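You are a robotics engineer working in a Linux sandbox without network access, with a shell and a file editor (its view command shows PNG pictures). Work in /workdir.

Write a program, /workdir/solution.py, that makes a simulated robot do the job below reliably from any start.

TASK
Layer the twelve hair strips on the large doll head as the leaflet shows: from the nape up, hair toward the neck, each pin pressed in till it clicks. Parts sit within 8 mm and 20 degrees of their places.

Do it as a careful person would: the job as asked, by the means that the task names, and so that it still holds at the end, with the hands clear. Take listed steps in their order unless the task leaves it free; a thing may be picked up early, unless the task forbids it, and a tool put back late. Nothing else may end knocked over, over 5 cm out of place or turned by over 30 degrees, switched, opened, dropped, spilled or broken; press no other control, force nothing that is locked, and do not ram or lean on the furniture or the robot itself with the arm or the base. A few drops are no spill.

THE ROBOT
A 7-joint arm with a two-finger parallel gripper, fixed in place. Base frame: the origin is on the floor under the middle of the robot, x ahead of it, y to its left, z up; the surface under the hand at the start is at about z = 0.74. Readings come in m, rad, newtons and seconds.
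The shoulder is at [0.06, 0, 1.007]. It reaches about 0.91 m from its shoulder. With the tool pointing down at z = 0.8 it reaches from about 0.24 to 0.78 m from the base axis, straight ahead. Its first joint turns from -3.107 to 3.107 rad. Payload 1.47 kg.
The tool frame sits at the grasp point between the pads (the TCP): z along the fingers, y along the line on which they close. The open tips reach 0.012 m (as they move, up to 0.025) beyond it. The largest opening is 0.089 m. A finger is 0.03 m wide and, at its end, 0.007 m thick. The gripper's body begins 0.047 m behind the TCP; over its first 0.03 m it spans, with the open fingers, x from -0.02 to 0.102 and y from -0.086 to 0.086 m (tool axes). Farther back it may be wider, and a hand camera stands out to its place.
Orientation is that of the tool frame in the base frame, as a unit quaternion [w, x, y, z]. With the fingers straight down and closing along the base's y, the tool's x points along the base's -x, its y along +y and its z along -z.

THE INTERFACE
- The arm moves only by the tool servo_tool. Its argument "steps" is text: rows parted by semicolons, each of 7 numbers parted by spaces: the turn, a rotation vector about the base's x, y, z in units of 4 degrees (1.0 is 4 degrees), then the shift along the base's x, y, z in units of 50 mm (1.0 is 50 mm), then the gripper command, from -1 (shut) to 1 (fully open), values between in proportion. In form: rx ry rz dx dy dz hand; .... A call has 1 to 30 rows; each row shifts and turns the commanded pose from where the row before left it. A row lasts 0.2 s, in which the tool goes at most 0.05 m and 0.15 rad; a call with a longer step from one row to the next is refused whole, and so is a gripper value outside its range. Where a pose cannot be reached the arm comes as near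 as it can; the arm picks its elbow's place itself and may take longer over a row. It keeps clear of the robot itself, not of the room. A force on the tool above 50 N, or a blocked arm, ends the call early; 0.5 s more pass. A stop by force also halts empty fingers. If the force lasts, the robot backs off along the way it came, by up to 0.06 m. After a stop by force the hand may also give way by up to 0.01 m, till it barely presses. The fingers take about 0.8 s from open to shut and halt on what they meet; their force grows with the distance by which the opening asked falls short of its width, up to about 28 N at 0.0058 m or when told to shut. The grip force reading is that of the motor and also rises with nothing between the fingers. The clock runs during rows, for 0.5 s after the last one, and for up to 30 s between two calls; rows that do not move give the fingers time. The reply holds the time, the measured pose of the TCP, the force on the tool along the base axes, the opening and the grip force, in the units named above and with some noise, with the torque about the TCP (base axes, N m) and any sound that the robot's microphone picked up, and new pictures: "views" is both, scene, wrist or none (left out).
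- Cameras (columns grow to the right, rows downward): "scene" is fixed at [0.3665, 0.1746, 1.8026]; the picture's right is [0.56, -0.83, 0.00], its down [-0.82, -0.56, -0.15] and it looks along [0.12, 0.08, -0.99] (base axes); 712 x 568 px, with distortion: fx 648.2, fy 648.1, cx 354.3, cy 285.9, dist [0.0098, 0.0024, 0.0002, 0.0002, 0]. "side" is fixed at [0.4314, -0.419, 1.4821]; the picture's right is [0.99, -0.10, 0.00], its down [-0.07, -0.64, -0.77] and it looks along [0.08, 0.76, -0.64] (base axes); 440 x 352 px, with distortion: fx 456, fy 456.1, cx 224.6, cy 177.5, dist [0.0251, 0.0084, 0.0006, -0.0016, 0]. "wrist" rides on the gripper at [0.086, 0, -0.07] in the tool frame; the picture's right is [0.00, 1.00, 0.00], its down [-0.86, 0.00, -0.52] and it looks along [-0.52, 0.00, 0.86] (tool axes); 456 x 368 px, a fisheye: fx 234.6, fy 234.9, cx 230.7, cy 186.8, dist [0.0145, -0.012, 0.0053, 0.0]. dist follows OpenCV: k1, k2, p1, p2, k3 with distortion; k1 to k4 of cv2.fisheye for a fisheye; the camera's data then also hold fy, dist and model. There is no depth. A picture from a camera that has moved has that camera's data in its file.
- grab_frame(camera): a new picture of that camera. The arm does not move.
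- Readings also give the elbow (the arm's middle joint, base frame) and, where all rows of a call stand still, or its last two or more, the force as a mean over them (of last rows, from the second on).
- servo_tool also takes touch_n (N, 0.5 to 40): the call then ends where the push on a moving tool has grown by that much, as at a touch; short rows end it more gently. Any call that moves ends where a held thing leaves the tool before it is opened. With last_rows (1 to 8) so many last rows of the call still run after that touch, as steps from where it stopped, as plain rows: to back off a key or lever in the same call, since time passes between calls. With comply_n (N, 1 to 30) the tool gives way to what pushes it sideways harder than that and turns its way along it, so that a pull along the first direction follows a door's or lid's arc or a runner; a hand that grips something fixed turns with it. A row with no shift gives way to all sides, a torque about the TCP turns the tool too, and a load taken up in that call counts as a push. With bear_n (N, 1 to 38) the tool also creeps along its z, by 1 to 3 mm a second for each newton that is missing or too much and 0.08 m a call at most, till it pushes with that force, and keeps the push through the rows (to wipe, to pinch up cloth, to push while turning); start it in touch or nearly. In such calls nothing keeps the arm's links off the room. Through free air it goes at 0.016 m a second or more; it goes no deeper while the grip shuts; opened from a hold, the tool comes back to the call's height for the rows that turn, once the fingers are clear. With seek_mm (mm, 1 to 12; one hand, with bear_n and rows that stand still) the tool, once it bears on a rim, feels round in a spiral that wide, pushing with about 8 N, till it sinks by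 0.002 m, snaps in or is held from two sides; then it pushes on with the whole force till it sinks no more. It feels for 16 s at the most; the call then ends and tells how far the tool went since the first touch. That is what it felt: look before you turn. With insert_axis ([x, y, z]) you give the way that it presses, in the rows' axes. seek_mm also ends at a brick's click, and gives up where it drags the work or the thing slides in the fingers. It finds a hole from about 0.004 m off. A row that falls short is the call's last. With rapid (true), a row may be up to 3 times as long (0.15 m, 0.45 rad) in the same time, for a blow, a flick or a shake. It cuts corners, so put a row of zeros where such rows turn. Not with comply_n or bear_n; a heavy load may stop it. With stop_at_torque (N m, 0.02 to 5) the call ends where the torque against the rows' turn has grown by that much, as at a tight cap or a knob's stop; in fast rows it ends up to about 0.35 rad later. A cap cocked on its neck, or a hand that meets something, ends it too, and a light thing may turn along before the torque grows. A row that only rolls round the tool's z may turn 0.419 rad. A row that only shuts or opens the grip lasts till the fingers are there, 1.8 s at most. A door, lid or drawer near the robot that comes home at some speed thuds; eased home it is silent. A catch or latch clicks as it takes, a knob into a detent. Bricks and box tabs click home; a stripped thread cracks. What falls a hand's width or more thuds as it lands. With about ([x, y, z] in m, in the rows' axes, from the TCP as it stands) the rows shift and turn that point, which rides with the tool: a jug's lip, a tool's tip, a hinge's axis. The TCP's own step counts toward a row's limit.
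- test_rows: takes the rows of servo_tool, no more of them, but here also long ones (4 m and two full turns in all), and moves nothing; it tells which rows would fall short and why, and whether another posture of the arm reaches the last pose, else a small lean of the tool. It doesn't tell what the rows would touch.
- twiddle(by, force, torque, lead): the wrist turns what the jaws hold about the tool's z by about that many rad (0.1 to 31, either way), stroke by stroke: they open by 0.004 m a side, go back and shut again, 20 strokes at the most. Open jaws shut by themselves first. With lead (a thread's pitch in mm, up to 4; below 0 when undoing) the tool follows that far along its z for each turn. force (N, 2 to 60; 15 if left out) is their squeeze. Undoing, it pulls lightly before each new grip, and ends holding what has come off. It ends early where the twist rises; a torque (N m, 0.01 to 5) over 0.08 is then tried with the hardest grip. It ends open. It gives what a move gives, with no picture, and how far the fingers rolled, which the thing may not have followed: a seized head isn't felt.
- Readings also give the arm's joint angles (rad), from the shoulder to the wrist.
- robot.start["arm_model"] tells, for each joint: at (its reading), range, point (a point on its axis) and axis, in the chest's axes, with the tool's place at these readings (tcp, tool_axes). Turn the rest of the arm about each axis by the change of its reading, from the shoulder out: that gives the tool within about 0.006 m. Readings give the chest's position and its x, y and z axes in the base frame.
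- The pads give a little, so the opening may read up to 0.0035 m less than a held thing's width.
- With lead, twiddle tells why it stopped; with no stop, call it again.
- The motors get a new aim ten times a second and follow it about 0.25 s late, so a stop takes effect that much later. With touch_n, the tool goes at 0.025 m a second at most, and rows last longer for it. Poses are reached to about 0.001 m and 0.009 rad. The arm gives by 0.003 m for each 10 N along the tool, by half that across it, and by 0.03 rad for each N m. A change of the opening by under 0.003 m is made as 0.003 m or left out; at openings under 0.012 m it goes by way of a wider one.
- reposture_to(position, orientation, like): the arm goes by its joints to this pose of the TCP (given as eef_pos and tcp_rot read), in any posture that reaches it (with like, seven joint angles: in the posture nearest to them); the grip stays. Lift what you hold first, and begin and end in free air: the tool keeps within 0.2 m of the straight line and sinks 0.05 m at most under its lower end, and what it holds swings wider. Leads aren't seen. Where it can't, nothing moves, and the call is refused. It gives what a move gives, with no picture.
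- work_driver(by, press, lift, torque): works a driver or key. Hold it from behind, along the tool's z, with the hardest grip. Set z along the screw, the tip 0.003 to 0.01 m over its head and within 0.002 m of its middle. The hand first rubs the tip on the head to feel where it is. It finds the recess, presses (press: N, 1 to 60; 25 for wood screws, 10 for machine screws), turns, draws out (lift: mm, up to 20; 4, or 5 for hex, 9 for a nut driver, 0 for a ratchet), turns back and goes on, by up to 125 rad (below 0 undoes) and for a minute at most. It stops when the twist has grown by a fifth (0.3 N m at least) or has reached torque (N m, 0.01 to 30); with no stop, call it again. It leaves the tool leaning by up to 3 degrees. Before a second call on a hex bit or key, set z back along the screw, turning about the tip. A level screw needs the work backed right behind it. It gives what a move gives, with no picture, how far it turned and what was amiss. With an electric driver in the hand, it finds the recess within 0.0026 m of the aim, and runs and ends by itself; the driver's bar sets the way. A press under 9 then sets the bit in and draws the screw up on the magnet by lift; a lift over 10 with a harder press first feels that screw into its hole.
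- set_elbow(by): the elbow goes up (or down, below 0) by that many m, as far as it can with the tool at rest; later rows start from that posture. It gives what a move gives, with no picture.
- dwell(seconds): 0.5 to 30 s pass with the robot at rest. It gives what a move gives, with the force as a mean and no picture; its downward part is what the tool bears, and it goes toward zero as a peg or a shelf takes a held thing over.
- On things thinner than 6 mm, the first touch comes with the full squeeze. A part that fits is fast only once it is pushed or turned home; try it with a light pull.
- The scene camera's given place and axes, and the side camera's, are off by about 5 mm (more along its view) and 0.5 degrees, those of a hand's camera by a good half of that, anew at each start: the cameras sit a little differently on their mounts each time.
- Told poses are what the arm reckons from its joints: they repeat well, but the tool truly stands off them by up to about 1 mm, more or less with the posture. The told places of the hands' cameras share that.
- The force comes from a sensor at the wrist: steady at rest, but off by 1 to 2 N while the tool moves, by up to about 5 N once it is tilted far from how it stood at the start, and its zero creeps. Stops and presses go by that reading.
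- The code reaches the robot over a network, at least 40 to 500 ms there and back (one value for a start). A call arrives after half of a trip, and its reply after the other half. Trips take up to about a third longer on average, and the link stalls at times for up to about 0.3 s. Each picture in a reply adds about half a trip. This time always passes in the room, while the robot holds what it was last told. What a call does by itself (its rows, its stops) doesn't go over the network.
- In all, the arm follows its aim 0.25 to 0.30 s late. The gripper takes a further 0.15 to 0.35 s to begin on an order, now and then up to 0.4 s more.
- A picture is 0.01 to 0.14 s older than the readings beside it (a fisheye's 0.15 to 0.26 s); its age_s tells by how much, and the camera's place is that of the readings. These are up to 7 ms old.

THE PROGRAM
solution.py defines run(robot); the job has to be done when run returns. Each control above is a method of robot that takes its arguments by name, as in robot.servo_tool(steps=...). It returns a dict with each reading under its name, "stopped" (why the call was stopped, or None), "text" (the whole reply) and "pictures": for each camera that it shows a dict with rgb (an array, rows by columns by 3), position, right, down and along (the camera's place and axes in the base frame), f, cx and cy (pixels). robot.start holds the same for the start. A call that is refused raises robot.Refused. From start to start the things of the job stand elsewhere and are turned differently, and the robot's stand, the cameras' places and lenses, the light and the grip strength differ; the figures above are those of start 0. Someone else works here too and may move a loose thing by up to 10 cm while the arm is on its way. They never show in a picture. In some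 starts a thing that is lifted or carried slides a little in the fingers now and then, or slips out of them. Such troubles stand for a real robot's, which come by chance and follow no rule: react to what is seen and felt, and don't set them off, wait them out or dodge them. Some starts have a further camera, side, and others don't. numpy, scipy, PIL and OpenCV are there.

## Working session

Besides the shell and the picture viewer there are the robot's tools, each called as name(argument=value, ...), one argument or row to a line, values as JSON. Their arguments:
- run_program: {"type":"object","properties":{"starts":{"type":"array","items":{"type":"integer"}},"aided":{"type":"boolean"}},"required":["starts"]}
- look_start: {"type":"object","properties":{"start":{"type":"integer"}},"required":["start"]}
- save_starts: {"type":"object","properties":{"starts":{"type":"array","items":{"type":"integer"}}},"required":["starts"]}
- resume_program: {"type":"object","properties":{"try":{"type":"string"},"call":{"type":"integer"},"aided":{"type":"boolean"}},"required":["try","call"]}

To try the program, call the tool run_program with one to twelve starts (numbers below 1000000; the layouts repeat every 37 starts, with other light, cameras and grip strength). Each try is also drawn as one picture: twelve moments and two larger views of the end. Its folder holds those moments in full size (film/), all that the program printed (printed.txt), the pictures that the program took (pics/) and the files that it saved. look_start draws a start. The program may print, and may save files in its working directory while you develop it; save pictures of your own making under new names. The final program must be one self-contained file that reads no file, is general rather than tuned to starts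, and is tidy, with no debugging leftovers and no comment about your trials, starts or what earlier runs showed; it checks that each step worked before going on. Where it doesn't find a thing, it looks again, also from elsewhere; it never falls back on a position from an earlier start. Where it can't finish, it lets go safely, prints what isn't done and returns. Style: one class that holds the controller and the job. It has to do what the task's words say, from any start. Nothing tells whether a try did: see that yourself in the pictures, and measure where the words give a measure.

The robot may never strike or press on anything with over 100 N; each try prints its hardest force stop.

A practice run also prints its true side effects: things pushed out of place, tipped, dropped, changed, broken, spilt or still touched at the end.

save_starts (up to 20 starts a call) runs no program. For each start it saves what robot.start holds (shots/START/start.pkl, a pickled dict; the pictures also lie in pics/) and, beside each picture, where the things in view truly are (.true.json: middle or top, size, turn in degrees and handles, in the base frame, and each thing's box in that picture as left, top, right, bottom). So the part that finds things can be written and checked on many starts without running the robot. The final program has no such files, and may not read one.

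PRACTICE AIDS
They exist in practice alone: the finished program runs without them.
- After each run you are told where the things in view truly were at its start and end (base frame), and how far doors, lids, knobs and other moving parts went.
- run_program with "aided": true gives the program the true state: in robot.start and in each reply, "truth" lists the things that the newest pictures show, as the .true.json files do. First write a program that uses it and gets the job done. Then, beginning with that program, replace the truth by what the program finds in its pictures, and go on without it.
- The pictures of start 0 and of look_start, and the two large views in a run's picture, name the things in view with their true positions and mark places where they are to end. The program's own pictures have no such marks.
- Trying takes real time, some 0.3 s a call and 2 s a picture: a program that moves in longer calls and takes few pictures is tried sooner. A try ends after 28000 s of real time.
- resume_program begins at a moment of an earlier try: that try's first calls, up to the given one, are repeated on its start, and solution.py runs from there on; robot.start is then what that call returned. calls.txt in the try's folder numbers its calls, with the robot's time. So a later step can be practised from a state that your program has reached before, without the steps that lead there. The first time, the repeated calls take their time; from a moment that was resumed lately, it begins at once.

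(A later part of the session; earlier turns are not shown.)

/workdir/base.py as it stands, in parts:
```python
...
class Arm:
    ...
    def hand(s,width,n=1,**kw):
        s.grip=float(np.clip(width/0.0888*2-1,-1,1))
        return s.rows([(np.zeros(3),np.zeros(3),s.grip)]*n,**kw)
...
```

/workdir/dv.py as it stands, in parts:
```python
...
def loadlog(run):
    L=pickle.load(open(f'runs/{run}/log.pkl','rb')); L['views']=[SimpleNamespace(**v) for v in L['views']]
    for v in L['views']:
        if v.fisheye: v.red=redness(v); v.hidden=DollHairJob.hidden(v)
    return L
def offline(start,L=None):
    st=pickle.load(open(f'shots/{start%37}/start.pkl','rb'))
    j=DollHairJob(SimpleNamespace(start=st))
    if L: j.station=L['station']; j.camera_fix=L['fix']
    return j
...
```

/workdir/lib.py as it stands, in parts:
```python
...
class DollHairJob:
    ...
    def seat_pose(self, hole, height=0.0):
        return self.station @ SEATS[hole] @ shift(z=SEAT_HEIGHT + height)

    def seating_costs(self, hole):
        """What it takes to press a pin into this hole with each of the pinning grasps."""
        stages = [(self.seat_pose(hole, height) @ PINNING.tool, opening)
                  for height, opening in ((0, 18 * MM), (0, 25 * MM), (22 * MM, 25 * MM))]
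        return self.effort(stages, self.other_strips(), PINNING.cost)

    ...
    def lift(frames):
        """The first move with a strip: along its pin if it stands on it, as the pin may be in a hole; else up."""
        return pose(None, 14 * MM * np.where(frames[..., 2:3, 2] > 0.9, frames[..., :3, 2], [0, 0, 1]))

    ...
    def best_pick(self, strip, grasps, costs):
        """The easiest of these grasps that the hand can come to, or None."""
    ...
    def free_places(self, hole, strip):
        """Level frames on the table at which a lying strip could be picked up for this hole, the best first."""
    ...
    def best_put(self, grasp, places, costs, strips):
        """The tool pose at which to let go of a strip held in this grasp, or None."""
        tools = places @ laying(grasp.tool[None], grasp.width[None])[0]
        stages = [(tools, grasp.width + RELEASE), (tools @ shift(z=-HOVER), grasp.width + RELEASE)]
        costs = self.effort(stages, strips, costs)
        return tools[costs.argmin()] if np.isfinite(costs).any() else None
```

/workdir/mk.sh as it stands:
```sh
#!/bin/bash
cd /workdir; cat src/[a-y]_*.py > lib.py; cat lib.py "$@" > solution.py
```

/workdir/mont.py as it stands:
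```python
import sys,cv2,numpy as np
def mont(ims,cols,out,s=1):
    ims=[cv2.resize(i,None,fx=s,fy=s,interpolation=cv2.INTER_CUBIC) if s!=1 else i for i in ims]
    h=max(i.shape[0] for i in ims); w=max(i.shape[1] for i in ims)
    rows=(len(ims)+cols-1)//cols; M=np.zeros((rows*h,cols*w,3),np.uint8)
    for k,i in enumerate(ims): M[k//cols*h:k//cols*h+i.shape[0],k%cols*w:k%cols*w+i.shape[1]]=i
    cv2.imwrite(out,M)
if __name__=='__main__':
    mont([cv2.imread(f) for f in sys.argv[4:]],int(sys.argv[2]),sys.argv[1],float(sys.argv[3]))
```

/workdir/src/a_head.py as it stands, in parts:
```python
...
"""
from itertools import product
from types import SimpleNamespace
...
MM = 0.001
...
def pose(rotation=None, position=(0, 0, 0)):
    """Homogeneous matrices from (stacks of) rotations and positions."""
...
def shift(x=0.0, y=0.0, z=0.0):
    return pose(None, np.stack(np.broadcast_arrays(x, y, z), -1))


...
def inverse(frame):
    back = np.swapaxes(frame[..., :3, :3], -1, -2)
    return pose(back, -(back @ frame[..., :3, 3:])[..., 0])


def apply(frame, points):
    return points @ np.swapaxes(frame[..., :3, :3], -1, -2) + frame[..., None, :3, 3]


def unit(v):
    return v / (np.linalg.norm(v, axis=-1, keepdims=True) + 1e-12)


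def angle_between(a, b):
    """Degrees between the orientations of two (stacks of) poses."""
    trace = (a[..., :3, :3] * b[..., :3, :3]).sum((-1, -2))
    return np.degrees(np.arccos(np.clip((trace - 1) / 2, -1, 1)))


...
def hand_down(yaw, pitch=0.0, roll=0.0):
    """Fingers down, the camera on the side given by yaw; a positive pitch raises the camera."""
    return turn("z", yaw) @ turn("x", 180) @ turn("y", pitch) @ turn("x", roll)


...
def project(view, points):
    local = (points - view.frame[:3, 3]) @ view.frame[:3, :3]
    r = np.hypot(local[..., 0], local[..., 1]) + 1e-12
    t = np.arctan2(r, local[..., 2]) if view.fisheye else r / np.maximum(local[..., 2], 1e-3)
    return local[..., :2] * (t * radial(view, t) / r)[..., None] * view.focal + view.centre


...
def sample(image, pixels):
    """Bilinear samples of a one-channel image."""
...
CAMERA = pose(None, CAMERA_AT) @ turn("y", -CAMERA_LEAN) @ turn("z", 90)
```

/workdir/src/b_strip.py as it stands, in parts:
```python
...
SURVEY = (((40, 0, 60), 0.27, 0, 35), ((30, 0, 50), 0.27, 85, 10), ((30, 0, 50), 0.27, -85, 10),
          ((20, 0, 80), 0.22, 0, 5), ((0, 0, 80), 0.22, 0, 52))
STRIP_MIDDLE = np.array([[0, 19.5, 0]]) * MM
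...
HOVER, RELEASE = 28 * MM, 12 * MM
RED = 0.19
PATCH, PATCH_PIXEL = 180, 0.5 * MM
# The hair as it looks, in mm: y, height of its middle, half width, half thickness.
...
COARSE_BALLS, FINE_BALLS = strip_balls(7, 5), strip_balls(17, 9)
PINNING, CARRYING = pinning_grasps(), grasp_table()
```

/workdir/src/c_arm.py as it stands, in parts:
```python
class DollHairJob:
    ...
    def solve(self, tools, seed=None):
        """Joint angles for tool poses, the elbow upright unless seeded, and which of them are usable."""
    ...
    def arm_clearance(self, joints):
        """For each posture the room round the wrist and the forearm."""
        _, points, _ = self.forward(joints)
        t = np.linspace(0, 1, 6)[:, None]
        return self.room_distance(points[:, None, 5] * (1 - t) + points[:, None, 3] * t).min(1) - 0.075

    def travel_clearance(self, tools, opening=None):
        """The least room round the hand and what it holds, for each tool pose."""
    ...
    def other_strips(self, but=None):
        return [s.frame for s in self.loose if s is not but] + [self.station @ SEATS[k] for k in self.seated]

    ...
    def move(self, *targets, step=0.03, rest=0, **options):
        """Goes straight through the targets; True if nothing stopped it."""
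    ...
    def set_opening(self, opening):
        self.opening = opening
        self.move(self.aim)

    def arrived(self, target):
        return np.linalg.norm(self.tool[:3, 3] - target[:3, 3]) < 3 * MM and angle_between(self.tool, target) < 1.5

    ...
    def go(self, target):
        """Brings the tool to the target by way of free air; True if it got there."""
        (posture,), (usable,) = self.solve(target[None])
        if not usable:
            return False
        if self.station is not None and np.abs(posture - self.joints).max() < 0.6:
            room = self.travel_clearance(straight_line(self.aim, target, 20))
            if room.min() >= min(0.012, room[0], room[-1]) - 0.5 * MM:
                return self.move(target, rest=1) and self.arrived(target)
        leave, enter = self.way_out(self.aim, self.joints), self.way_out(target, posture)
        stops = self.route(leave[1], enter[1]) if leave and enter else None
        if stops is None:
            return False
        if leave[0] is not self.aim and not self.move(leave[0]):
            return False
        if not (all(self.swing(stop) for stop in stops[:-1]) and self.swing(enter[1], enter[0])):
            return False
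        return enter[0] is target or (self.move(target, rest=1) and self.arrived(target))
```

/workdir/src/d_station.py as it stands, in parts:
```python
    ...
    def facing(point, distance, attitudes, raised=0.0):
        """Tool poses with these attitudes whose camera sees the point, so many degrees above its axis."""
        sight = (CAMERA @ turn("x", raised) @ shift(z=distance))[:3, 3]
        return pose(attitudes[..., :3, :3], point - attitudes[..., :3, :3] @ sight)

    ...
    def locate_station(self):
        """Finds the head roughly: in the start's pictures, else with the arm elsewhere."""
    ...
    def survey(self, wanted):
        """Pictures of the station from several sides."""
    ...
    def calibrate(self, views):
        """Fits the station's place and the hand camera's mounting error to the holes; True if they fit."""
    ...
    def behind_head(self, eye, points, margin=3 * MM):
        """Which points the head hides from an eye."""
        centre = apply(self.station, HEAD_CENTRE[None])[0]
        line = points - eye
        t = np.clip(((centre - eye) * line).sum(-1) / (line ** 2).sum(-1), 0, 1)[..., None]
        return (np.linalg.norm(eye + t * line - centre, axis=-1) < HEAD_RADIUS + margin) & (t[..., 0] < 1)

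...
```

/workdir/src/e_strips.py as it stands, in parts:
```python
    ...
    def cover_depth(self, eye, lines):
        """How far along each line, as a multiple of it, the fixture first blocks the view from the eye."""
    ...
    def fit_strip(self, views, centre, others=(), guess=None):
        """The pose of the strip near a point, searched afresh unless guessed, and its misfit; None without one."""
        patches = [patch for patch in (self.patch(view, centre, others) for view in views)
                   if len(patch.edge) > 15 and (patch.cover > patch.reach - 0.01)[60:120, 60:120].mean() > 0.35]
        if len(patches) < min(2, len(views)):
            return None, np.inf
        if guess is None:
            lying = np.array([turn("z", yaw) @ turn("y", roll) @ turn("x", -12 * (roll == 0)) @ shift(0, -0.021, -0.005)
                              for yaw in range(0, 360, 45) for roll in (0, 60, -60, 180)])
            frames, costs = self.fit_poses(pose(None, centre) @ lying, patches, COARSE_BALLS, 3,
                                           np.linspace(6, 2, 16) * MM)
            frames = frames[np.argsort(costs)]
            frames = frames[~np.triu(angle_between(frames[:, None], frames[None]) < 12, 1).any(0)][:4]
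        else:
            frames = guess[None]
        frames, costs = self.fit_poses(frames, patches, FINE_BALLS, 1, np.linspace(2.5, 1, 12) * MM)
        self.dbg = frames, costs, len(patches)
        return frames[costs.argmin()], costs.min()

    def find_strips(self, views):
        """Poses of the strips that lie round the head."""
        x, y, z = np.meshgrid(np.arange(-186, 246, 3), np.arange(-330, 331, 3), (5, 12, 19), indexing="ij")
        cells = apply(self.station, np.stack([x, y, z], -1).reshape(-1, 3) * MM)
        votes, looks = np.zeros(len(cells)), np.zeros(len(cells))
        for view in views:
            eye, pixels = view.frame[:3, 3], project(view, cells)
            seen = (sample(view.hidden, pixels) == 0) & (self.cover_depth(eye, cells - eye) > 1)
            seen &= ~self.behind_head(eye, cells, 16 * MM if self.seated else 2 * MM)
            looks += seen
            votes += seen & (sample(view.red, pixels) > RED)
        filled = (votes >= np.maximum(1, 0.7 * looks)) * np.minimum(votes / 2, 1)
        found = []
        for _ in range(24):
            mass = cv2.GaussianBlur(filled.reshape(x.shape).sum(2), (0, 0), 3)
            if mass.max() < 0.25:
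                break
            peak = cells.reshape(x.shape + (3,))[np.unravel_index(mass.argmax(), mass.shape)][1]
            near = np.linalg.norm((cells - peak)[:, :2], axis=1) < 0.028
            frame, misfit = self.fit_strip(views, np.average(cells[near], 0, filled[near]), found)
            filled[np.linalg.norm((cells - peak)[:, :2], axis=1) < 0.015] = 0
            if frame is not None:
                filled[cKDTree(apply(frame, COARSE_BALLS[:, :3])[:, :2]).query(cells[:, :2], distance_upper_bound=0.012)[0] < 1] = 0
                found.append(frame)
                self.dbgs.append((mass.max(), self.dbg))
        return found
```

View /workdir/v/a.png

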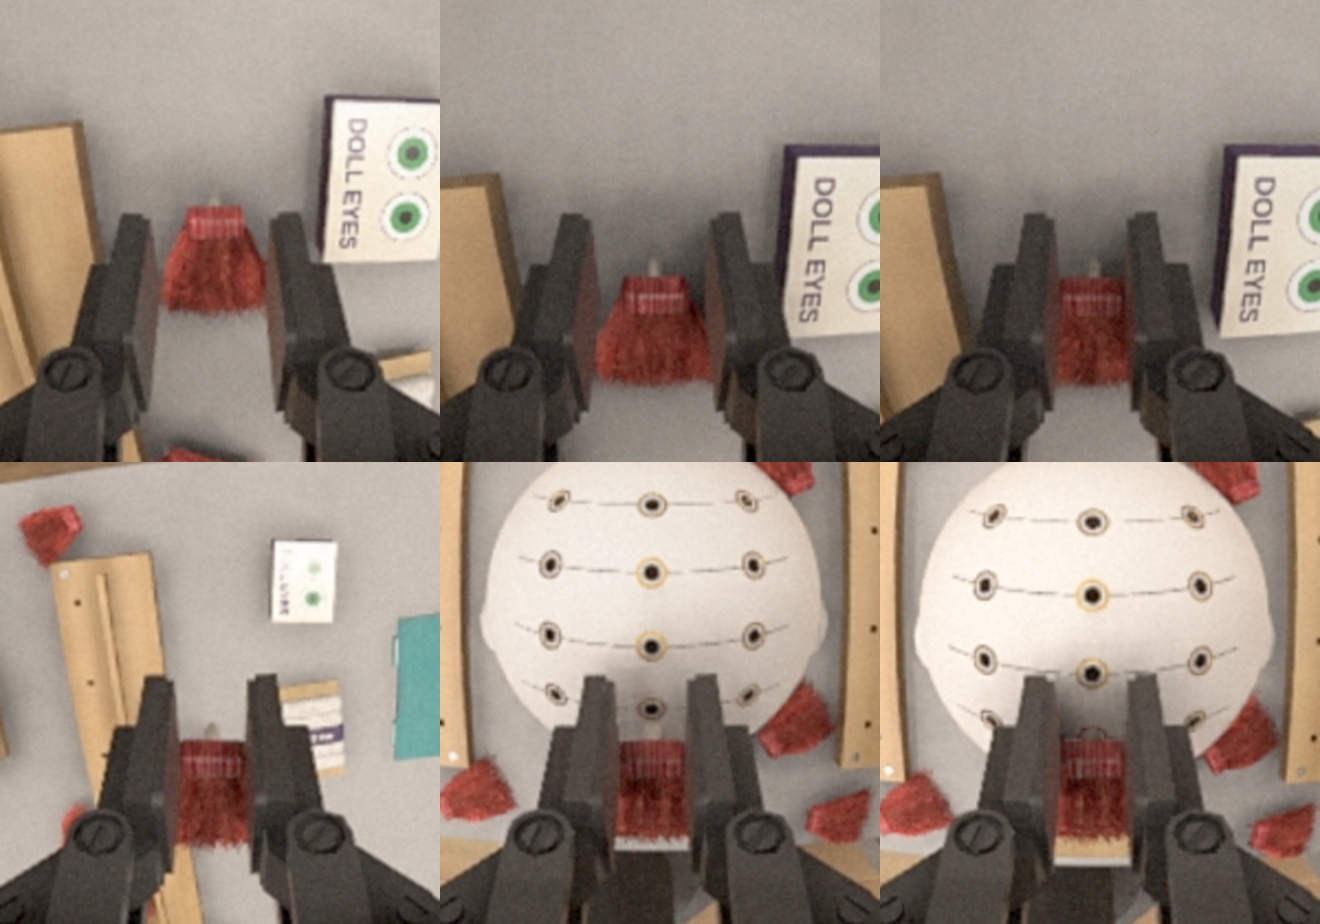

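```bash
cd /workdir && python - <<'E'
p='src/c_arm.py'; s=open(p).read()
s=s.replace('''    def arrived(self, target):''','''    def settle(self):
        """In free air, makes up for what the commanded pose has drifted from the aim in stops."""
        target = self.aim
        for _ in range(2):
            if np.linalg.norm(self.tool[:3, 3] - target[:3, 3]) > 0.6 * MM or angle_between(self.tool, target) > 0.6:
                self.aim = self.tool
                self.move(target, rest=1)

    def arrived(self, target):''')
s=s.replace('''        if not usable:
            return False
        if self.station is not None and''','''        if not usable:
            return False
        if np.linalg.norm(self.tool[:3, 3] - self.aim[:3, 3]) > MM or angle_between(self.tool, self.aim) > 0.8:
            self.aim = self.tool
        if self.station is not None and''')
open(p,'w').write(s)
p='src/e_strips.py'; s=open(p).read()
s+='''
    def viewpoints(self, strip, toward):
        """Tool poses for close pictures of a strip from two or three sides, near the given tool pose if it can be."""
        centre, points = apply(strip.frame, STRIP_MIDDLE)[0], apply(strip.frame, COARSE_BALLS[::3, :3])
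        yaw, pitch = np.array(list(product(range(0, 360, 30), (-20, 0, 20, 40)))).T
        ranges = ((0.115, 28), (0.135, 12), (0.16, 28), (0.19, 12), (0.24, 12))
        tools = np.concatenate([self.facing(centre, distance, hand_down(yaw, pitch), raised) for distance, raised in ranges])
        room = self.travel_clearance(tools)
        tools, room = tools[room > 15 * MM], room[room > 15 * MM]
        joints, usable = self.solve(tools)
        usable &= self.arm_clearance(joints) > 0
        eyes = (tools @ CAMERA)[:, :3, 3]
        blocked = [np.mean((self.cover_depth(eye, points - eye) < 0.95) | self.behind_head(eye, points, self.hair_margin()))
                   for eye in eyes]
        costs = (np.linalg.norm(eyes - centre, axis=1) / 0.03 + 8 * np.array(blocked) + np.maximum(0.03 - room, 0) / 0.015
                 + 0.4 * np.abs(joints - self.solve(toward[None])[0]).sum(1) + 0.4 * joints[:, 2] ** 2)
        costs[~usable] = np.inf
        sights = unit(eyes - centre)
        while np.isfinite(costs).any():
            best = costs.argmin()
            apart = np.degrees(np.arccos(np.clip(sights @ sights[best], -1, 1)))
            costs = np.where(apart < 12, np.inf, costs + np.maximum(45 - apart, 0) / 8)
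            yield tools[best]

    def hair_margin(self):
        return 16 * MM if self.seated else 2 * MM

    def inspect(self, strip, toward):
        """Measures a strip's pose from close by; True if a strip was seen there and its shape fits."""
        views, centre = [], apply(strip.frame, STRIP_MIDDLE)[0]
        for tool in islice(self.viewpoints(strip, toward), 6):
            if self.go(tool):
                views.append(self.look())
                if len(views) < 2:
                    continue
                frame, misfit = self.fit_strip(views, centre, self.other_strips(strip))
                if frame is not None and np.linalg.norm(apply(frame, STRIP_MIDDLE)[0] - centre) > 8 * MM:
                    centre = apply(frame, STRIP_MIDDLE)[0]
                    frame, misfit = self.fit_strip(views, centre, self.other_strips(strip))
                self.report("inspect", len(views), misfit, frame, strip.frame)
                if misfit < GOOD_FIT + 15 * (len(views) - 2):
                    strip.frame, strip.measured = frame, True
                    return True
                if len(views) == (3 if frame is None else 4):
                    break
        return False

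    def held_offsets(self):
        """How far the bound end and the hair of the held strip are seen from where they should be."""
        view, balls = self.look(), FINE_BALLS[np.abs(FINE_BALLS[:, 0]) < 6 * MM]
        eye = apply(inverse(self.tool), view.frame[None, :3, 3])[0]
        lines = apply(self.held, balls[:, :3]) - eye
        reach = np.linalg.norm(lines, axis=1)
        bearings = np.arctan2(-lines[:, 0], lines[:, 2])
        front, rear = (bearings - balls[:, 3] / reach), (bearings + balls[:, 3] / reach)
        angles = np.linspace(front.min() - 0.12, rear.max() + 0.12, 300)
        fan = np.stack(np.broadcast_arrays(-np.sin(angles), np.linspace(-0.03, 0.03, 9)[:, None], np.cos(angles)), -1)
        red = sample(view.red, project(view, apply(self.tool, eye + 0.14 * fan))).mean(0) > RED
        runs = np.flatnonzero(np.diff(np.r_[0, red, 0])).reshape(-1, 2)
        if not len(runs):
            return np.full(2, np.inf)
        first, last = runs[np.diff(runs).argmax()]
        return np.array([(angles[first] - front.min()) * reach[front.argmin()],
                         (angles[last - 1] - rear.max()) * reach[rear.argmax()]])
'''
s=s.replace("16 * MM if self.seated else 2 * MM)\n            looks","self.hair_margin())\n            looks")
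s=s.replace("                self.dbgs.append((mass.max(), self.dbg))\n","").replace("        self.dbg = frames, costs, len(patches)\n","")
open(p,'w').write(s)
p='src/a_head.py'; s=open(p).read()
s=s.replace("from itertools import product","from itertools import islice, product")
open(p,'w').write(s)
p='src/b_strip.py'; s=open(p).read()
s=s.replace("RED = 0.19\n","RED, GOOD_FIT = 0.19, 50\n")
open(p,'w').write(s)
E
cat > src/g_hand.py <<'E'

    # ---------------------------------------------------------------- handling strips

    def holding(self):
        return self.held is not None and self.opening == 0 and self.width > 0.7 * MM

    def back_off(self, target):
        """Draws the hand back to a pose in free air."""
        self.move(target, rest=1)
        self.settle()

    def pick(self, plan):
        """Takes up a strip; True if it is in the hand."""
        strip, grasp = plan.strip, plan.grasp
        tool = strip.frame @ grasp.tool
        hover = tool @ shift(z=-HOVER)
        self.set_opening(plan.opening)
        if not self.go(hover):
            return False
        self.settle()
        strip.measured = False
        if not self.move(tool, step=4 * MM, rest=1, touch_n=3) and np.linalg.norm((self.tool - tool)[:3, 3]) > 2 * MM:
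            self.back_off(hover)
            return False
        self.set_opening(0)
        self.report("grip", grasp.name, grasp.width, self.width)
        if self.width < 0.7 * MM:
            self.set_opening(plan.opening)
            self.back_off(hover)
            return False
        self.held = inverse(grasp.tool)
        self.loose = [other for other in self.loose if other is not strip]
        lifted = self.lift(strip.frame) @ self.aim
        return self.move(lifted, step=4 * MM, rest=1) and self.holding()

    def put_down(self, tool):
        """Lays the held strip down with the tool at this pose; True if it got there."""
        width, above = self.width, shift(z=HOVER) @ tool
        if not (self.go(above) and self.holding()):
            return False
        self.move(tool, step=3 * MM, rest=1, touch_n=2.5)
        frame, self.held = self.tool @ self.held, None
        self.set_opening(width + RELEASE)
        self.back_off(self.aim @ shift(z=-HOVER))
        self.loose.append(SimpleNamespace(frame=frame, measured=False))
        return True

    def height_over(self, hole):
        """How far the held strip stands above its seat."""
        return (inverse(self.seat_pose(hole)) @ self.tool @ self.held)[2, 3]

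    def pin(self, hole):
        """Presses the held strip's pin into a hole; True if it clicked."""
        grasp, axis = inverse(self.held), self.seat_pose(hole)[:3, 2]
        if not any(self.go(self.seat_pose(hole, height) @ grasp) for height in (0.06, 0.04, 0.022)):
            return False
        self.report("in hand", self.held_offsets())
        if not (self.move(self.seat_pose(hole, 12 * MM) @ grasp, step=0.012, rest=1) and self.holding()):
            return False
        self.settle()
        self.sounds, free = "", self.force
        self.move(self.seat_pose(hole, -4 * MM) @ grasp, step=1.2 * MM, touch_n=3)
        self.report("touch", self.height_over(hole), (self.force - free) @ self.seat_pose(hole)[:3, :3])
        if self.height_over(hole) > 5 * MM:
            self.move(self.aim, rest=2, bear_n=12, seek_mm=4, insert_axis=(-axis).tolist())
            self.report("seek", self.reply["text"], self.height_over(hole))
            self.aim = self.tool
        while "snap" not in self.sounds and (self.force - free) @ axis < 30 and self.height_over(hole) > -4 * MM:
            self.move(pose(None, -2 * MM * axis) @ self.aim, step=MM, rest=1)
        self.report("press", self.height_over(hole), (self.force - free) @ self.seat_pose(hole)[:3, :3], self.sounds)
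        self.move(pose(None, ((self.tool - self.aim)[:3, 3] @ axis) * axis) @ self.aim, rest=1)
        if "snap" not in self.sounds:
            self.back_off(self.seat_pose(hole, 22 * MM) @ grasp)
            return False
        self.held = None
        self.set_opening(25 * MM)
        self.back_off(self.seat_pose(hole, 22 * MM) @ grasp)
        self.seated.append(hole)
        return True
E
cat > src/dev.py <<'E'


import pickle, time, os
np.set_printoptions(precision=4, suppress=True, linewidth=170)
def _f(x):
    if isinstance(x,np.ndarray) and x.shape==(4,4):
        c=apply(x,STRIP_MIDDLE)[0]*1e3
        return '<%.1f %.1f %.1f y%.0f t%.0f>'%(*c,(np.degrees(np.arctan2(x[1,0],x[0,0]))+360)%360-180,np.degrees(np.arccos(np.clip(x[2,2],-1,1))))
    if isinstance(x,np.ndarray): return '['+' '.join(_f(float(v)) for v in x)+']'
    if isinstance(x,float): return '%.1fmm'%(x*1e3) if abs(x)<0.0999 else '%.1f'%x
    return str(x)
class Dev(DollHairJob):
    def __init__(s, robot):
        s.log=[]; s.tag=''; s.clock=0; s.calls=0; s.notes=open('notes.txt','w'); s.states=[]
        super().__init__(robot)
    def report(s,*a):
        print('%.0f/%d'%(s.clock,s.calls-1),*map(_f,a),file=s.notes,flush=True)
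    def note(s, reply):
        super().note(reply); s.clock=reply.get('clock',s.clock); s.reply=reply; s.calls+=1
        if s.stopped and 'as much as was asked' not in s.stopped: s.report('   STOP',s.stopped[:150],s.force,s.width)
        for l in reply['text'].splitlines():
            if l.startswith('heard') and 'snap' not in l: s.report('   ',l)
    def look(s, camera='wrist'):
        v=super().look(camera); s.calls+=1; v.tag=s.tag; v.clock=s.clock; v.call=s.calls-1; v.held=s.held; s.log.append(v); return v
    def swing(s, joints, target=None):
        ok=super().swing(joints,target)
        if not ok or np.abs(s.joints-joints).max()>0.5: s.report('   swing',ok,joints.round(2).tolist(),s.joints.tolist())
        return ok
    def go(s,target):
        ok=super().go(target)
        if not ok: s.report('   go failed',target[:3,3].round(3).tolist(),s.tool[:3,3].round(3).tolist(),s.joints.tolist())
        return ok
    def save(s):
        pickle.dump(dict(views=[{k:x for k,x in vars(v).items() if k not in ('red','hidden')} for v in s.log],station=s.station,fix=s.camera_fix,states=s.states),open('log.pkl','wb'))
E
cat > src/x4.py <<'E'

def run(robot):
    j=Dev(robot)
    try:
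        j.locate_station(); j.tag='survey'
        views=j.survey(SURVEY); j.report('calib',j.calibrate(views),j.station[:3,3].round(4).tolist())
        j.loose=[SimpleNamespace(frame=f,measured=False) for f in j.find_strips(views)]; j.report(len(j.loose)); j.tag=''
        for n in range(45):
            k=len(j.seated)
            if k==12: break
            seat=j.seating_costs(k); table,costs=PINNING,seat
            plans=[p for p in (j.best_pick(st,PINNING,seat) for st in j.loose) if p]
            if not plans:
                table,costs=CARRYING,CARRYING.cost
                plans=[p for p in (j.best_pick(st,CARRYING,CARRYING.cost) for st in j.loose) if p]
            if not plans: j.report('no plan'); break
            p=min(plans,key=lambda p:p.cost-2*p.strip.measured); st=p.strip
            if not st.measured:
                if not j.inspect(st,st.frame@p.grasp.tool):
                    j.report('resurvey'); j.loose=[SimpleNamespace(frame=f,measured=False) for f in j.find_strips(j.survey(SURVEY))]; continue
                p=j.best_pick(st,table,costs)
                if not p: continue
            j.report('PLAN',k,p.grasp.name,'skew',int(p.grasp.skew),'cost',float(p.cost)+0.1,'lean %.0f'%np.degrees(np.arctan2(-p.grasp.tool[1,2],-p.grasp.tool[2,2])))
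            if j.pick(p):
                if p.grasp.name=='pinning' and j.pin(k): continue
                if j.holding():
                    j.look()
                    places,c=j.free_places(k,None); tool=j.best_put(p.grasp,places,c,j.other_strips())
                    if tool is not None and j.put_down(tool): continue
                    j.report('no put'); break
            if j.held is not None:
                j.held=None; j.set_opening(0.03); j.report('lost, resurvey'); j.loose=[SimpleNamespace(frame=f,measured=False) for f in j.find_strips(j.survey(SURVEY))]
        j.survey(SURVEY[3:4]); print('seated',len(j.seated),'cpu',time.process_time())
    finally: j.save()
E
./mk.sh src/dev.py src/x4.py; cat o1.txt; python -c "import solution"
```

```text
4 8 tilt 53 [  20. -185.    9.] hair 153 up [0.8  0.03] r 0.54 None
6 0 tilt 65 [ 44. 193.  10.] hair -63 up [0.9  0.06] r 0.56 faces 28 11.1
6 5 tilt 18 [56. 85.  4.] hair -51 up [ 0.   -0.31] r 0.57 end 28 5.9
10 4 tilt 18 [-31.  93.   4.] hair -179 up [ 0.   -0.31] r 0.46 None
14 10 tilt 18 [81. 54.  4.] hair 125 up [ 0.   -0.31] r 0.56 end 28 4.1
16 9 tilt 18 [ 197. -193.    4.] hair -159 up [ 0.   -0.31] r 0.77 None
18 0 tilt 18 [134. 211.   4.] hair -59 up [ 0.   -0.31] r 0.83 None
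18 4 tilt 47 [12. 93.  8.] hair 143 up [0.73 0.03] r 0.67 None
18 11 tilt 47 [180. -86.   8.] hair -104 up [-0.73  0.03] r 0.76 None
20 4 tilt 47 [ 3. 90.  8.] hair 148 up [0.73 0.03] r 0.45 length 28 11.6
20 7 tilt 18 [-78. -63.   4.] hair -12 up [ 0.   -0.31] r 0.32 end 28 6.9
24 4 tilt 58 [  18. -100.   10.] hair -149 up [-0.85  0.06] r 0.60 None
24 9 tilt 18 [-74. -67.   4.] hair 177 up [ 0.   -0.31] r 0.51 end 28 4.6
26 0 tilt 18 [ 57. -80.   4.] hair 31 up [ 0.   -0.31] r 0.54 None
28 1 tilt 18 [61. 88.  4.] hair -150 up [ 0.   -0.31] r 0.55 None
28 7 tilt 171 [-55.  86.  11.] hair 161 up [0.   0.16] r 0.43 None
28 10 tilt 18 [ -2. -93.   4.] hair 8 up [ 0.   -0.31] r 0.49 end 28 11.2
30 6 tilt 18 [67. 88.  4.] hair -20 up [ 0.   -0.31] r 0.57 None
30 7 tilt 18 [93. 17.  4.] hair -66 up [ 0.   -0.31] r 0.61 None
34 1 tilt 47 [  2. 192.   8.] hair -138 up [-0.73  0.03] r 0.42 None
34 7 tilt 54 [-108. -176.    9.] hair 69 up [0.81 0.03] r 0.45 length 28 8.2
36 0 tilt 18 [-53.  83.   4.] hair -162 up [ 0.   -0.31] r 0.43 None
36 1 tilt 47 [77. 87.  8.] hair 102 up [0.73 0.03] r 0.55 faces 14 10.1
36 7 tilt 18 [ 81. -59.   4.] hair 36 up [ 0.   -0.31] r 0.55 hair 28 7.1
```

run_program(
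  starts=[1,27],
)

```text
start 1: the program ran to its end; ended at 659 s after 400 calls; force stops 0; side effects: none; picture: runs/010_start1/film.png
truly, at the start (base frame, m): pinned hair strip middle [0.483, 0.571, 0.751], turned -158.0 degrees; pinned hair strip middle [0.549, 0.516, 0.744], turned 61.0 degrees; pinned hair strip middle [0.449, 0.501, 0.748], turned -82.0 degrees; pinned hair strip middle [0.245, 0.475, 0.744], turned 130.0 degrees; pinned hair strip middle [0.329, 0.537, 0.744], turned 174.0 degrees; pinned hair strip middle [0.267, 0.352, 0.744], turned 67.0 degrees; pinned hair strip middle [0.65, 0.321, 0.75], turned 156.0 degrees; pinned hair strip middle [0.437, 0.248, 0.744], turned 75.0 degrees; pinned hair strip middle [0.416, 0.181, 0.744], turned 35.0 degrees; pinned hair strip middle [0.518, 0.166, 0.744], turned 107.0 degrees; pinned hair strip middle [0.593, 0.426, 0.744], turned 175.0 degrees; pinned hair strip middle [0.538, 0.363, 0.744], turned 162.0 degrees; doll eye box middle [0.187, 0.499, 0.748], turned 39.0 degrees; teal mailer right front ear middle [0.046, 0.631, 0.741], turned to -0.0 degrees (shut 90.0, open 0.0); lace card middle [0.264, 0.578, 0.748], turned 48.0 degrees; teal mailer right inner wall middle [0.179, 0.634, 0.741], turned to 0.0 degrees (shut 90.0, open 0.0)
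truly, at the end (base frame, m): pinned hair strip middle [0.39, 0.362, 0.881], turned -54.0 degrees; pinned hair strip middle [0.38, 0.347, 0.869], turned -54.0 degrees; pinned hair strip middle [0.403, 0.379, 0.886], turned -56.0 degrees; pinned hair strip middle [0.399, 0.325, 0.876], turned -45.0 degrees; pinned hair strip middle [0.329, 0.537, 0.744], turned 174.0 degrees; pinned hair strip middle [0.435, 0.317, 0.881], turned -36.0 degrees; pinned hair strip middle [0.65, 0.321, 0.75], turned 156.0 degrees; pinned hair strip middle [0.453, 0.33, 0.886], turned -35.0 degrees; pinned hair strip middle [0.42, 0.306, 0.869], turned -37.0 degrees; pinned hair strip middle [0.518, 0.166, 0.744], turned 107.0 degrees; pinned hair strip middle [0.411, 0.337, 0.889], turned -44.0 degrees; pinned hair strip middle [0.426, 0.352, 0.895], turned -45.0 degrees; leaflet middle [0.67, 0.597, 0.873], turned -45.0 degrees; lace card middle [0.264, 0.578, 0.748], turned 48.0 degrees; doll eye box middle [0.187, 0.499, 0.748], turned 39.0 degrees; doll hairbrush middle [0.354, 0.665, 0.748], turned 43.0 degrees
truly, parts that move: teal mailer right front ear turns from 90 (shut) to 0 (open) degrees: -0 at the start, -0 to -0 on the way, -0 at the end; teal mailer right inner wall turns from 90 (shut) to 0 (open) degrees: 0 at the start, 0 to 0 on the way, 0 at the end; teal mailer right wall top turns from 90 (shut) to 0 (open) degrees: 0 at the start, 0 to 0 on the way, 0 at the end
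seated 9 cpu 86.643735817

start 27: the program ran to its end; ended at 1231 s after 704 calls; force stops 0; side effects: wig strip is still touched; picture: runs/010_start27/film.png
truly, at the start (base frame, m): pinned hair strip middle [0.199, 0.583, 0.748], turned -15.0 degrees; pinned hair strip middle [0.251, 0.656, 0.744], turned 29.0 degrees; pinned hair strip middle [0.212, 0.371, 0.748], turned -37.0 degrees; pinned hair strip middle [0.231, 0.514, 0.744], turned -11.0 degrees; pinned hair strip middle [0.106, 0.582, 0.748], turned 35.0 degrees; pinned hair strip middle [0.091, 0.657, 0.744], turned -176.0 degrees; pinned hair strip middle [0.482, 0.411, 0.751], turned -66.0 degrees; pinned hair strip middle [0.291, 0.585, 0.744], turned -65.0 degrees; pinned hair strip middle [0.374, 0.351, 0.744], turned 88.0 degrees; pinned hair strip middle [0.498, 0.495, 0.751], turned -54.0 degrees; pinned hair strip middle [0.329, 0.658, 0.744], turned 167.0 degrees; pinned hair strip middle [0.36, 0.57, 0.744], turned 68.0 degrees
truly, at the end (base frame, m): pinned hair strip middle [0.302, 0.472, 0.895], turned 0.0 degrees; pinned hair strip middle [0.302, 0.429, 0.889], turned -1.0 degrees; pinned hair strip middle [0.302, 0.468, 0.971], turned -106.0 degrees; pinned hair strip middle [0.302, 0.45, 0.895], turned -1.0 degrees; pinned hair strip middle [0.34, 0.476, 0.882], turned 13.0 degrees; pinned hair strip middle [0.334, 0.432, 0.881], turned 8.0 degrees; pinned hair strip middle [0.331, 0.414, 0.869], turned 10.0 degrees; pinned hair strip middle [0.273, 0.414, 0.869], turned -10.0 degrees; pinned hair strip middle [0.302, 0.412, 0.876], turned 0.0 degrees; pinned hair strip middle [0.268, 0.453, 0.886], turned -10.0 degrees; pinned hair strip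 middle [0.27, 0.432, 0.881], turned -10.0 degrees; pinned hair strip middle [0.337, 0.453, 0.886], turned 10.0 degrees; leaflet middle [0.302, 0.796, 0.873], turned 0.0 degrees; lace card middle [0.028, 0.495, 0.748], turned 93.0 degrees; doll eye box middle [0.03, 0.385, 0.748], turned 84.0 degrees; doll hairbrush middle [0.03, 0.621, 0.748], turned 88.0 degrees
truly, parts that move: teal mailer right inner wall turns from 90 (shut) to 0 (open) degrees: 0 at the start, 0 to 0 on the way, 0 at the end; teal mailer right lid wing turns from 90 (shut) to 0 (open) degrees: 0 at the start, 0 to 0 on the way, 0 at the end
seated 11 cpu 147.877002082
```

```bash
cd /workdir && cut -c1-230 runs/010_start1/notes.txt | grep -v "^.* grip pinning 18.0mm 17\.[789]"; echo; cut -c1-230 runs/010_start27/notes.txt | grep -v "^.* grip pinning 18.0mm 17\.[789]" | grep -v "inspect 2 [123]" | tail -75
```

```text
18/11 calib True [0.431, 0.3577, 0.7398]
18/11 12
39/18 inspect 2 21.2 <415.6 181.2 745.1 y36 t18> <416.0 182.9 745.1 y33 t18>
39/18 PLAN 0 pinning skew 0 cost 0.1 lean 0
54/27 in hand [-0.6mm -0.6mm]
61/31 touch 1.3mm [21.0mm -0.4 0.9]
68/36 press -0.4mm [5.2 4.2 19.0] heard: snap
90/52 inspect 2 21.1 <244.6 475.1 744.3 y130 t18> <245.5 474.2 744.3 y130 t18>
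90/52 PLAN 1 pinning skew 0 cost 0.3 lean 7
111/64 in hand [-0.1mm -0.1mm]
118/68 touch 0.2mm [-0.2 -0.5 0.3]
123/72 press -1.0mm [0.4 3.2 15.5] heard: snap
145/86 inspect 2 54.3 <547.5 515.6 742.4 y63 t18> <548.2 516.4 742.0 y62 t17>
154/91 inspect 3 58.9 <549.0 516.2 742.4 y59 t17> <548.2 516.4 742.0 y62 t17>
154/91 PLAN 2 pinning skew 0 cost 0.3 lean 7
164/97 grip pinning 18.0mm 18.5mm
174/102 in hand [1.8mm 1.0mm]
179/104 touch -2.8mm [-0.3 0.2 72.3mm]
183/107 press -4.1mm [-3.7 3.3 11.2] 
208/124 inspect 2 62.2 <548.8 495.2 742.8 y-47 t17> <547.7 495.3 745.8 y-45 t8>
216/128 inspect 3 60.7 <547.6 496.4 742.4 y-44 t17> <547.7 495.3 745.8 y-45 t8>
216/128 PLAN 2 pinning skew 0 cost 0.3 lean 7
233/139 in hand [1.8mm 0.1mm]
238/141 touch -2.1mm [0.1 0.3 0.9]
244/145 press -4.3mm [-4.1 3.8 14.4] heard: snap
258/156 inspect 2 28.8 <265.9 351.5 745.0 y68 t17> <267.4 352.5 745.1 y67 t18>
258/156 PLAN 3 pinning skew 0 cost 0.1 lean 0
268/162 grip pinning 18.0mm 18.5mm
274/167 in hand [-0.4mm 1.0mm]
279/169 touch 2.0mm [-0.4 -1.0 1.0]
287/175 press 0.3mm [3.3 2.5 16.0] heard: snap
301/186 inspect 2 34.8 <593.3 426.1 742.4 y177 t17> <593.1 424.8 742.1 y175 t18>
301/186 PLAN 4 pinning skew 0 cost 0.2 lean 0
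311/192 grip pinning 18.0mm 18.5mm
318/196 in hand [0.9mm 3.8mm]
323/198 touch -1.8mm [0.1 -0.1 0.9]
331/204 press -3.9mm [-0.3 7.9 18.8] heard: snap
349/217 inspect 2 49.9 <483.6 570.8 749.2 y-159 t7> <483.3 570.5 748.8 y-159 t5>
349/217 PLAN 5 pinning skew 0 cost 1.8 lean -7
361/223 grip pinning 18.0mm 18.5mm
367/227 in hand [1.8mm 5.8mm]
374/231 touch 0.3mm [0.3 -0.6 -0.5]
381/237 press -3.3mm [-3.9 3.9 14.7] heard: snap
400/251 inspect 2 18.7 <436.4 248.3 744.4 y75 t18> <436.0 248.8 744.3 y74 t18>
400/251 PLAN 6 pinning skew 0 cost 5.4 lean 35
414/260 in hand [-2.7mm -12.2mm]
417/262 touch 10.1mm [70.0mm -9.3mm 0.8]
422/263    STOP stopped in row 3: it sank and bears again, or is held from two sides; the commanded pose is now the measured one [1.6 -1.1 7.1] 17.9mm
422/263 seek clock: 422.5
eef_pos: [0.4759, 0.3392, 0.9123]
tcp_rot: [-0.327, 0.86, 0.378, 0.107]
wrist_force: [0.4, 0.0, 1.2]
mean force: [1.6, -1.09, 7.06]
moment: [-0.04, -0.04, -0.01]
grip_width: 0.0179
grip_force: 27.7
joint angles: [0.407, 0.164, 0.087, 2.143, 0.963, 0.794, -1.026]
elbow: [0.1498, 0.044, 1.2881]
joints allow a turn about the tool's z of: [4.014, -1.92]
the tool went since the first touch: [-0.0038, 0.0012, -0.0067]
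chest position: [0.0, -0.0, 1.0069]
chest axes: [[1.0, 0.0, 0.0], [0.0, 1.0, 0.0], [0.0, 0.0, 1.0]]
stopped in row 3: it sank and bears again, or is held from two sides; the commanded pose is now the measured one 2.3mm
431/270 press 0.8mm [3.7 3.2 16.9] heard: snap
457/283 inspect 2 22.9 <537.4 363.0 743.0 y161 t18> <537.6 362.0 742.7 y162 t19>
457/283 PLAN 7 hair skew 0 cost 3.2 lean 0
469/289 grip hair 27.8mm 27.7mm
499/306 inspect 2 54.1 <546.8 495.6 742.6 y-41 t17> <547.9 495.8 747.5 y-45 t8>
506/310 inspect 3 51.7 <547.4 494.7 742.1 y-44 t17> <547.9 495.8 747.5 y-45 t8>
506/310 PLAN 7 pinning skew 0 cost 0.1 lean 0
523/321 in hand [1.1mm 2.0mm]
530/325 touch 2.4mm [0.5mm 0.6 13.9mm]
541/334 press -3.4mm [1.0 8.9 17.4] heard: snap
564/346 inspect 2 44.8 <448.5 501.9 745.9 y-79 t41> <448.5 502.3 745.9 y-81 t44>
564/346 PLAN 8 end skew 28 cost 5.4 lean 0
574/351 grip end 19.6mm 19.6mm
602/367 inspect 2 50.0 <515.4 528.5 742.6 y-42 t17> <515.7 527.3 747.4 y-45 t9>
610/371 inspect 3 48.3 <516.3 527.9 742.4 y-47 t17> <515.7 527.3 747.4 y-45 t9>
610/371 PLAN 8 pinning skew 0 cost 0.1 lean 0
630/383 in hand [1.3mm 1.0mm]
634/385 touch 1.9mm [-0.4 94.0mm 20.5mm]
644/393 press -3.2mm [-2.5 5.1 16.7] heard: snap
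650/398 no plan

220/129 touch 2.4mm [-1.9 0.1 -0.6]
230/137 press -2.5mm [0.9 1.9 15.3] heard: snap
250/151 PLAN 4 pinning skew 0 cost 0.3 lean 7
268/162 in hand [-14.6mm 0.9mm]
277/166 touch -1.6mm [-0.2mm 0.6 98.6mm]
285/172 press -4.6mm [4.7 8.3 18.4] heard: snap
304/185 PLAN 5 pinning skew 0 cost 2.7 lean 21
332/201 PLAN 5 pinning skew 0 cost 3.5 lean -14
352/213 in hand [10.8mm 3.1mm]
360/217 touch -1.8mm [-0.4 0.1 0.8]
367/222 press -3.5mm [0.1 6.5 17.7] heard: snap
388/236 PLAN 6 pinning skew 0 cost 2.5 lean 21
417/254 PLAN 6 pinning skew 0 cost 2.2 lean 14
445/271 PLAN 6 pinning skew 0 cost 2.3 lean 21
477/290 PLAN 6 pinning skew 0 cost 2.1 lean 14
505/307 PLAN 6 pinning skew 0 cost 2.4 lean 21
535/325 PLAN 6 pinning skew 0 cost 2.6 lean 21
564/342 PLAN 6 pinning skew 0 cost 2.2 lean 14
588/356 PLAN 6 pinning skew 0 cost 2.3 lean 21
620/375 PLAN 6 pinning skew 0 cost 2.7 lean 21
652/394 PLAN 6 pinning skew 0 cost 2.3 lean 21
681/411 PLAN 6 pinning skew 0 cost 2.6 lean 21
711/428 PLAN 6 pinning skew 0 cost 2.5 lean 21
732/440 in hand [-4.3mm -1.2mm]
738/444 touch 5.1mm [-33.0mm 0.7 -0.6]
746/445    STOP stopped in row 3: it sank and bears again, or is held from two sides; the commanded pose is now the measured one [2.9 1.2 7.0] 17.9mm
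746/445 seek clock: 745.9
eef_pos: [0.3452, 0.4808, 0.9117]
tcp_rot: [-0.263, 0.643, 0.714, -0.093]
wrist_force: [0.4, 1.6, 1.1]
mean force: [2.94, 1.17, 6.98]
moment: [-0.09, -0.23, 0.0]
grip_width: 0.0179
grip_force: 27.7
joint angles: [0.782, 0.487, 0.061, 1.597, 0.52, 1.304, -1.04]
elbow: [0.188, 0.131, 1.242]
joints allow a turn about the tool's z of: [4.189, -2.094]
the tool went since the first touch: [-0.0002, -0.0012, 0.0003]
chest position: [0.0, 0.0002, 1.007]
chest axes: [[1.0, 0.0, 0.0], [0.0, 1.0, 0.0], [0.0, 0.0, 1.0]]
stopped in row 3: it sank and bears again, or is held from two sides; the commanded pose is now the measured one 1.0mm
754/451 press -0.1mm [69.6mm -1.9 13.7] heard: snap
777/465 PLAN 7 end skew 0 cost 0.9 lean -38
789/471 grip end 18.8mm 17.9mm
816/485 PLAN 7 pinning skew 0 cost 0.1 lean 0
837/495 in hand [1.2mm 2.2mm]
843/497 touch -0.8mm [0.5mm -0.2 1.0]
852/504 press -2.8mm [3.1 7.0 17.7] heard: snap
873/516 inspect 2 41.7 <497.9 495.4 750.7 y-51 t72> <497.7 496.0 750.6 y-52 t72>
873/516 PLAN 8 length skew 0 cost 3.3 lean 0
886/521 grip length 46.0mm 46.4mm
931/542 PLAN 8 pinning skew 0 cost 0.1 lean 0
948/553 in hand [2.4mm 3.2mm]
953/555 touch 3.0mm [23.3mm -1.3 0.2]
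965/564 press -3.4mm [-0.8 4.9 18.3] heard: snap
986/575 PLAN 9 length skew 0 cost 5.0 lean 0
1003/583 grip length 46.0mm 46.4mm
1035/599 PLAN 9 pinning skew 0 cost 2.5 lean 28
1048/606    go failed [0.37, 0.539, 0.944] [0.274, 0.647, 0.791] [1.799, 0.833, -0.531, 1.922, 0.216, -0.204, 0.288]
1057/611 in hand [1.6mm 1.6mm]
1062/613 touch -1.9mm [-22.9mm 0.2 1.1]
1070/619 press -3.3mm [-2.0 -1.7 16.5] heard: snap
1092/631 inspect 2 46.8 <198.4 583.9 747.0 y-12 t45> <197.7 584.5 747.1 y-12 t50>
1092/631 PLAN 10 length skew 0 cost 4.5 lean 0
1108/637 grip length 46.0mm 46.4mm
1144/654 PLAN 10 pinning skew 0 cost 0.1 lean 0
1158/661    go failed [0.302, 0.539, 0.959] [0.229, 0.609, 0.79] [1.148, 0.635, 0.127, 1.768, 0.236, 0.531, -1.059]
1164/666 in hand [-10.9mm -24.2mm]
1170/668 touch -2.2mm [-0.5 -0.8 0.8]
1178/674 press -3.8mm [0.2 1.2 15.1] heard: snap
1199/688 PLAN 11 length skew 0 cost 7.4 lean -180
1212/694 grip length 46.0mm 46.4mm
1224/699    swing False [1.65, 0.32, -0.09, 2.1, -1.1, 1.1, 2.48] [1.646, 0.321, -0.07, 2.093, -1.086, 1.107, 2.47]
1224/699    go failed [0.234, 0.572, 0.802] [0.224, 0.483, 0.877] [1.646, 0.321, -0.07, 2.093, -1.086, 1.107, 2.47]
1224/699 no put
```

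View /workdir/runs/010_start27/film.png

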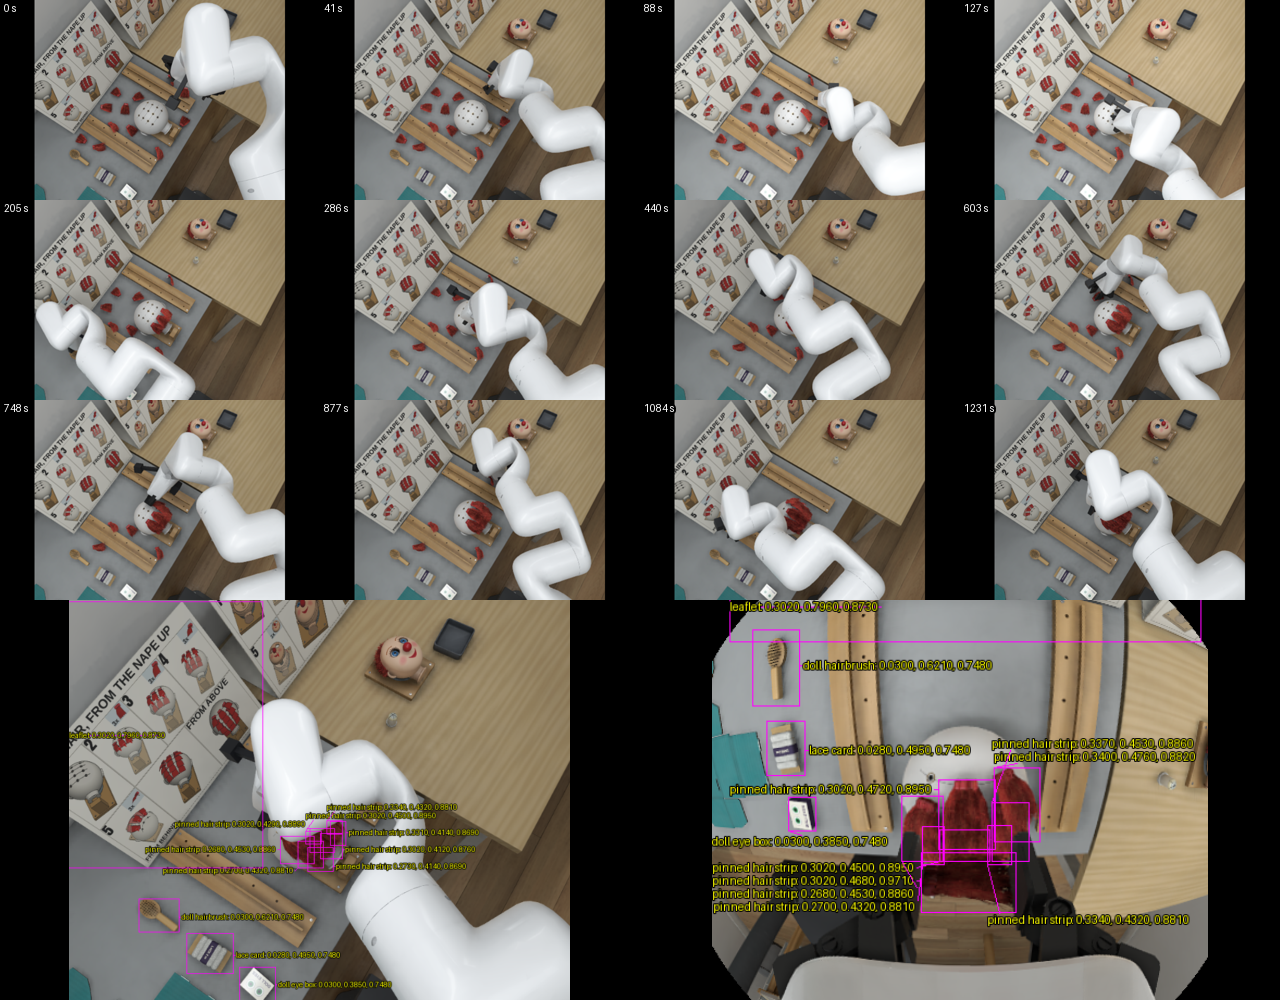

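```bash
cd /workdir && ls -l --time-style=full-iso runs/010_start*/{solution.py,notes.txt,film.png,printed.txt} | cut -c30-; sed -n '/^388/,/^505/p' runs/010_start27/notes.txt | cut -c1-200; head -5 runs/010_start27/calls.txt | cut -c1-200; cat > t18.py <<'E'
from dv import *
for run in sys.argv[1:]:
    st=int(run.split('start')[1]); L=loadlog(run); j=offline(st,L); V=[v for v in L['views'] if v.tag=='survey']
    print(run,j.station[:3,3],Rotation.from_matrix(j.station[:3,:3]).as_euler('ZYX',degrees=True),j.camera_fix[:3,3]*1e3,Rotation.from_matrix(j.camera_fix[:3,:3]).as_rotvec(degrees=True))
E
python t18.py 010_start1 010_start27 008_start8 008_start27
```

```text
615 1970-01-01 00:00:00.000000000 +0000 runs/010_start1/film.png
252 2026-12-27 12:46:44.867292770 +0000 runs/010_start1/notes.txt
 26 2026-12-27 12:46:51.819293010 +0000 runs/010_start1/printed.txt
341 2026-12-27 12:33:59.687236292 +0000 runs/010_start1/solution.py
960 1970-01-01 00:00:00.000000000 +0000 runs/010_start27/film.png
710 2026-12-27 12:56:11.935312314 +0000 runs/010_start27/notes.txt
 28 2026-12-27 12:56:21.539312645 +0000 runs/010_start27/printed.txt
341 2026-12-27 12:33:59.220787973 +0000 runs/010_start27/solution.py
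388/236 inspect 2 22.2 <359.3 571.1 743.5 y68 t17> <359.3 571.3 743.6 y68 t17>
388/236 PLAN 6 pinning skew 0 cost 2.5 lean 21
417/254 inspect 2 21.5 <359.4 570.9 743.4 y69 t17> <359.3 571.1 743.5 y68 t17>
417/254 PLAN 6 pinning skew 0 cost 2.2 lean 14
445/271 inspect 2 18.7 <359.8 571.1 743.4 y68 t17> <359.4 570.9 743.4 y69 t17>
445/271 PLAN 6 pinning skew 0 cost 2.3 lean 21
477/290 inspect 2 20.7 <359.5 570.7 743.3 y69 t18> <359.8 571.1 743.4 y68 t17>
477/290 PLAN 6 pinning skew 0 cost 2.1 lean 14
505/307 inspect 2 20.3 <359.8 570.9 743.5 y68 t17> <359.5 570.7 743.3 y69 t18>
1 2.8 s reposture_to
2 3.0 s grab_frame
3 5.1 s reposture_to
4 5.3 s grab_frame
5 10.1 s reposture_to
010_start1 [0.431  0.3577 0.7398] [45.0514  0.6365  0.015 ] [ 2.1191 -1.9575 -3.6098] [0.2543 0.3731 0.3398]
010_start27 [0.3016 0.4594 0.7405] [89.9823  0.5441  0.023 ] [-1.8466 -0.2509 -4.5463] [-0.079   0.0961 -0.1805]
008_start8 [ 0.2158 -0.3602  0.74  ] [-45.0066   0.7347   0.0207] [ 1.1846 -1.5387  1.7415] [-0.015  -0.2568 -0.021 ]
008_start27 [0.3017 0.4593 0.7409] [89.5544  0.5762  0.0242] [-1.3681 -0.043  -4.7264] [-0.0432 -0.044   0.2062]
```

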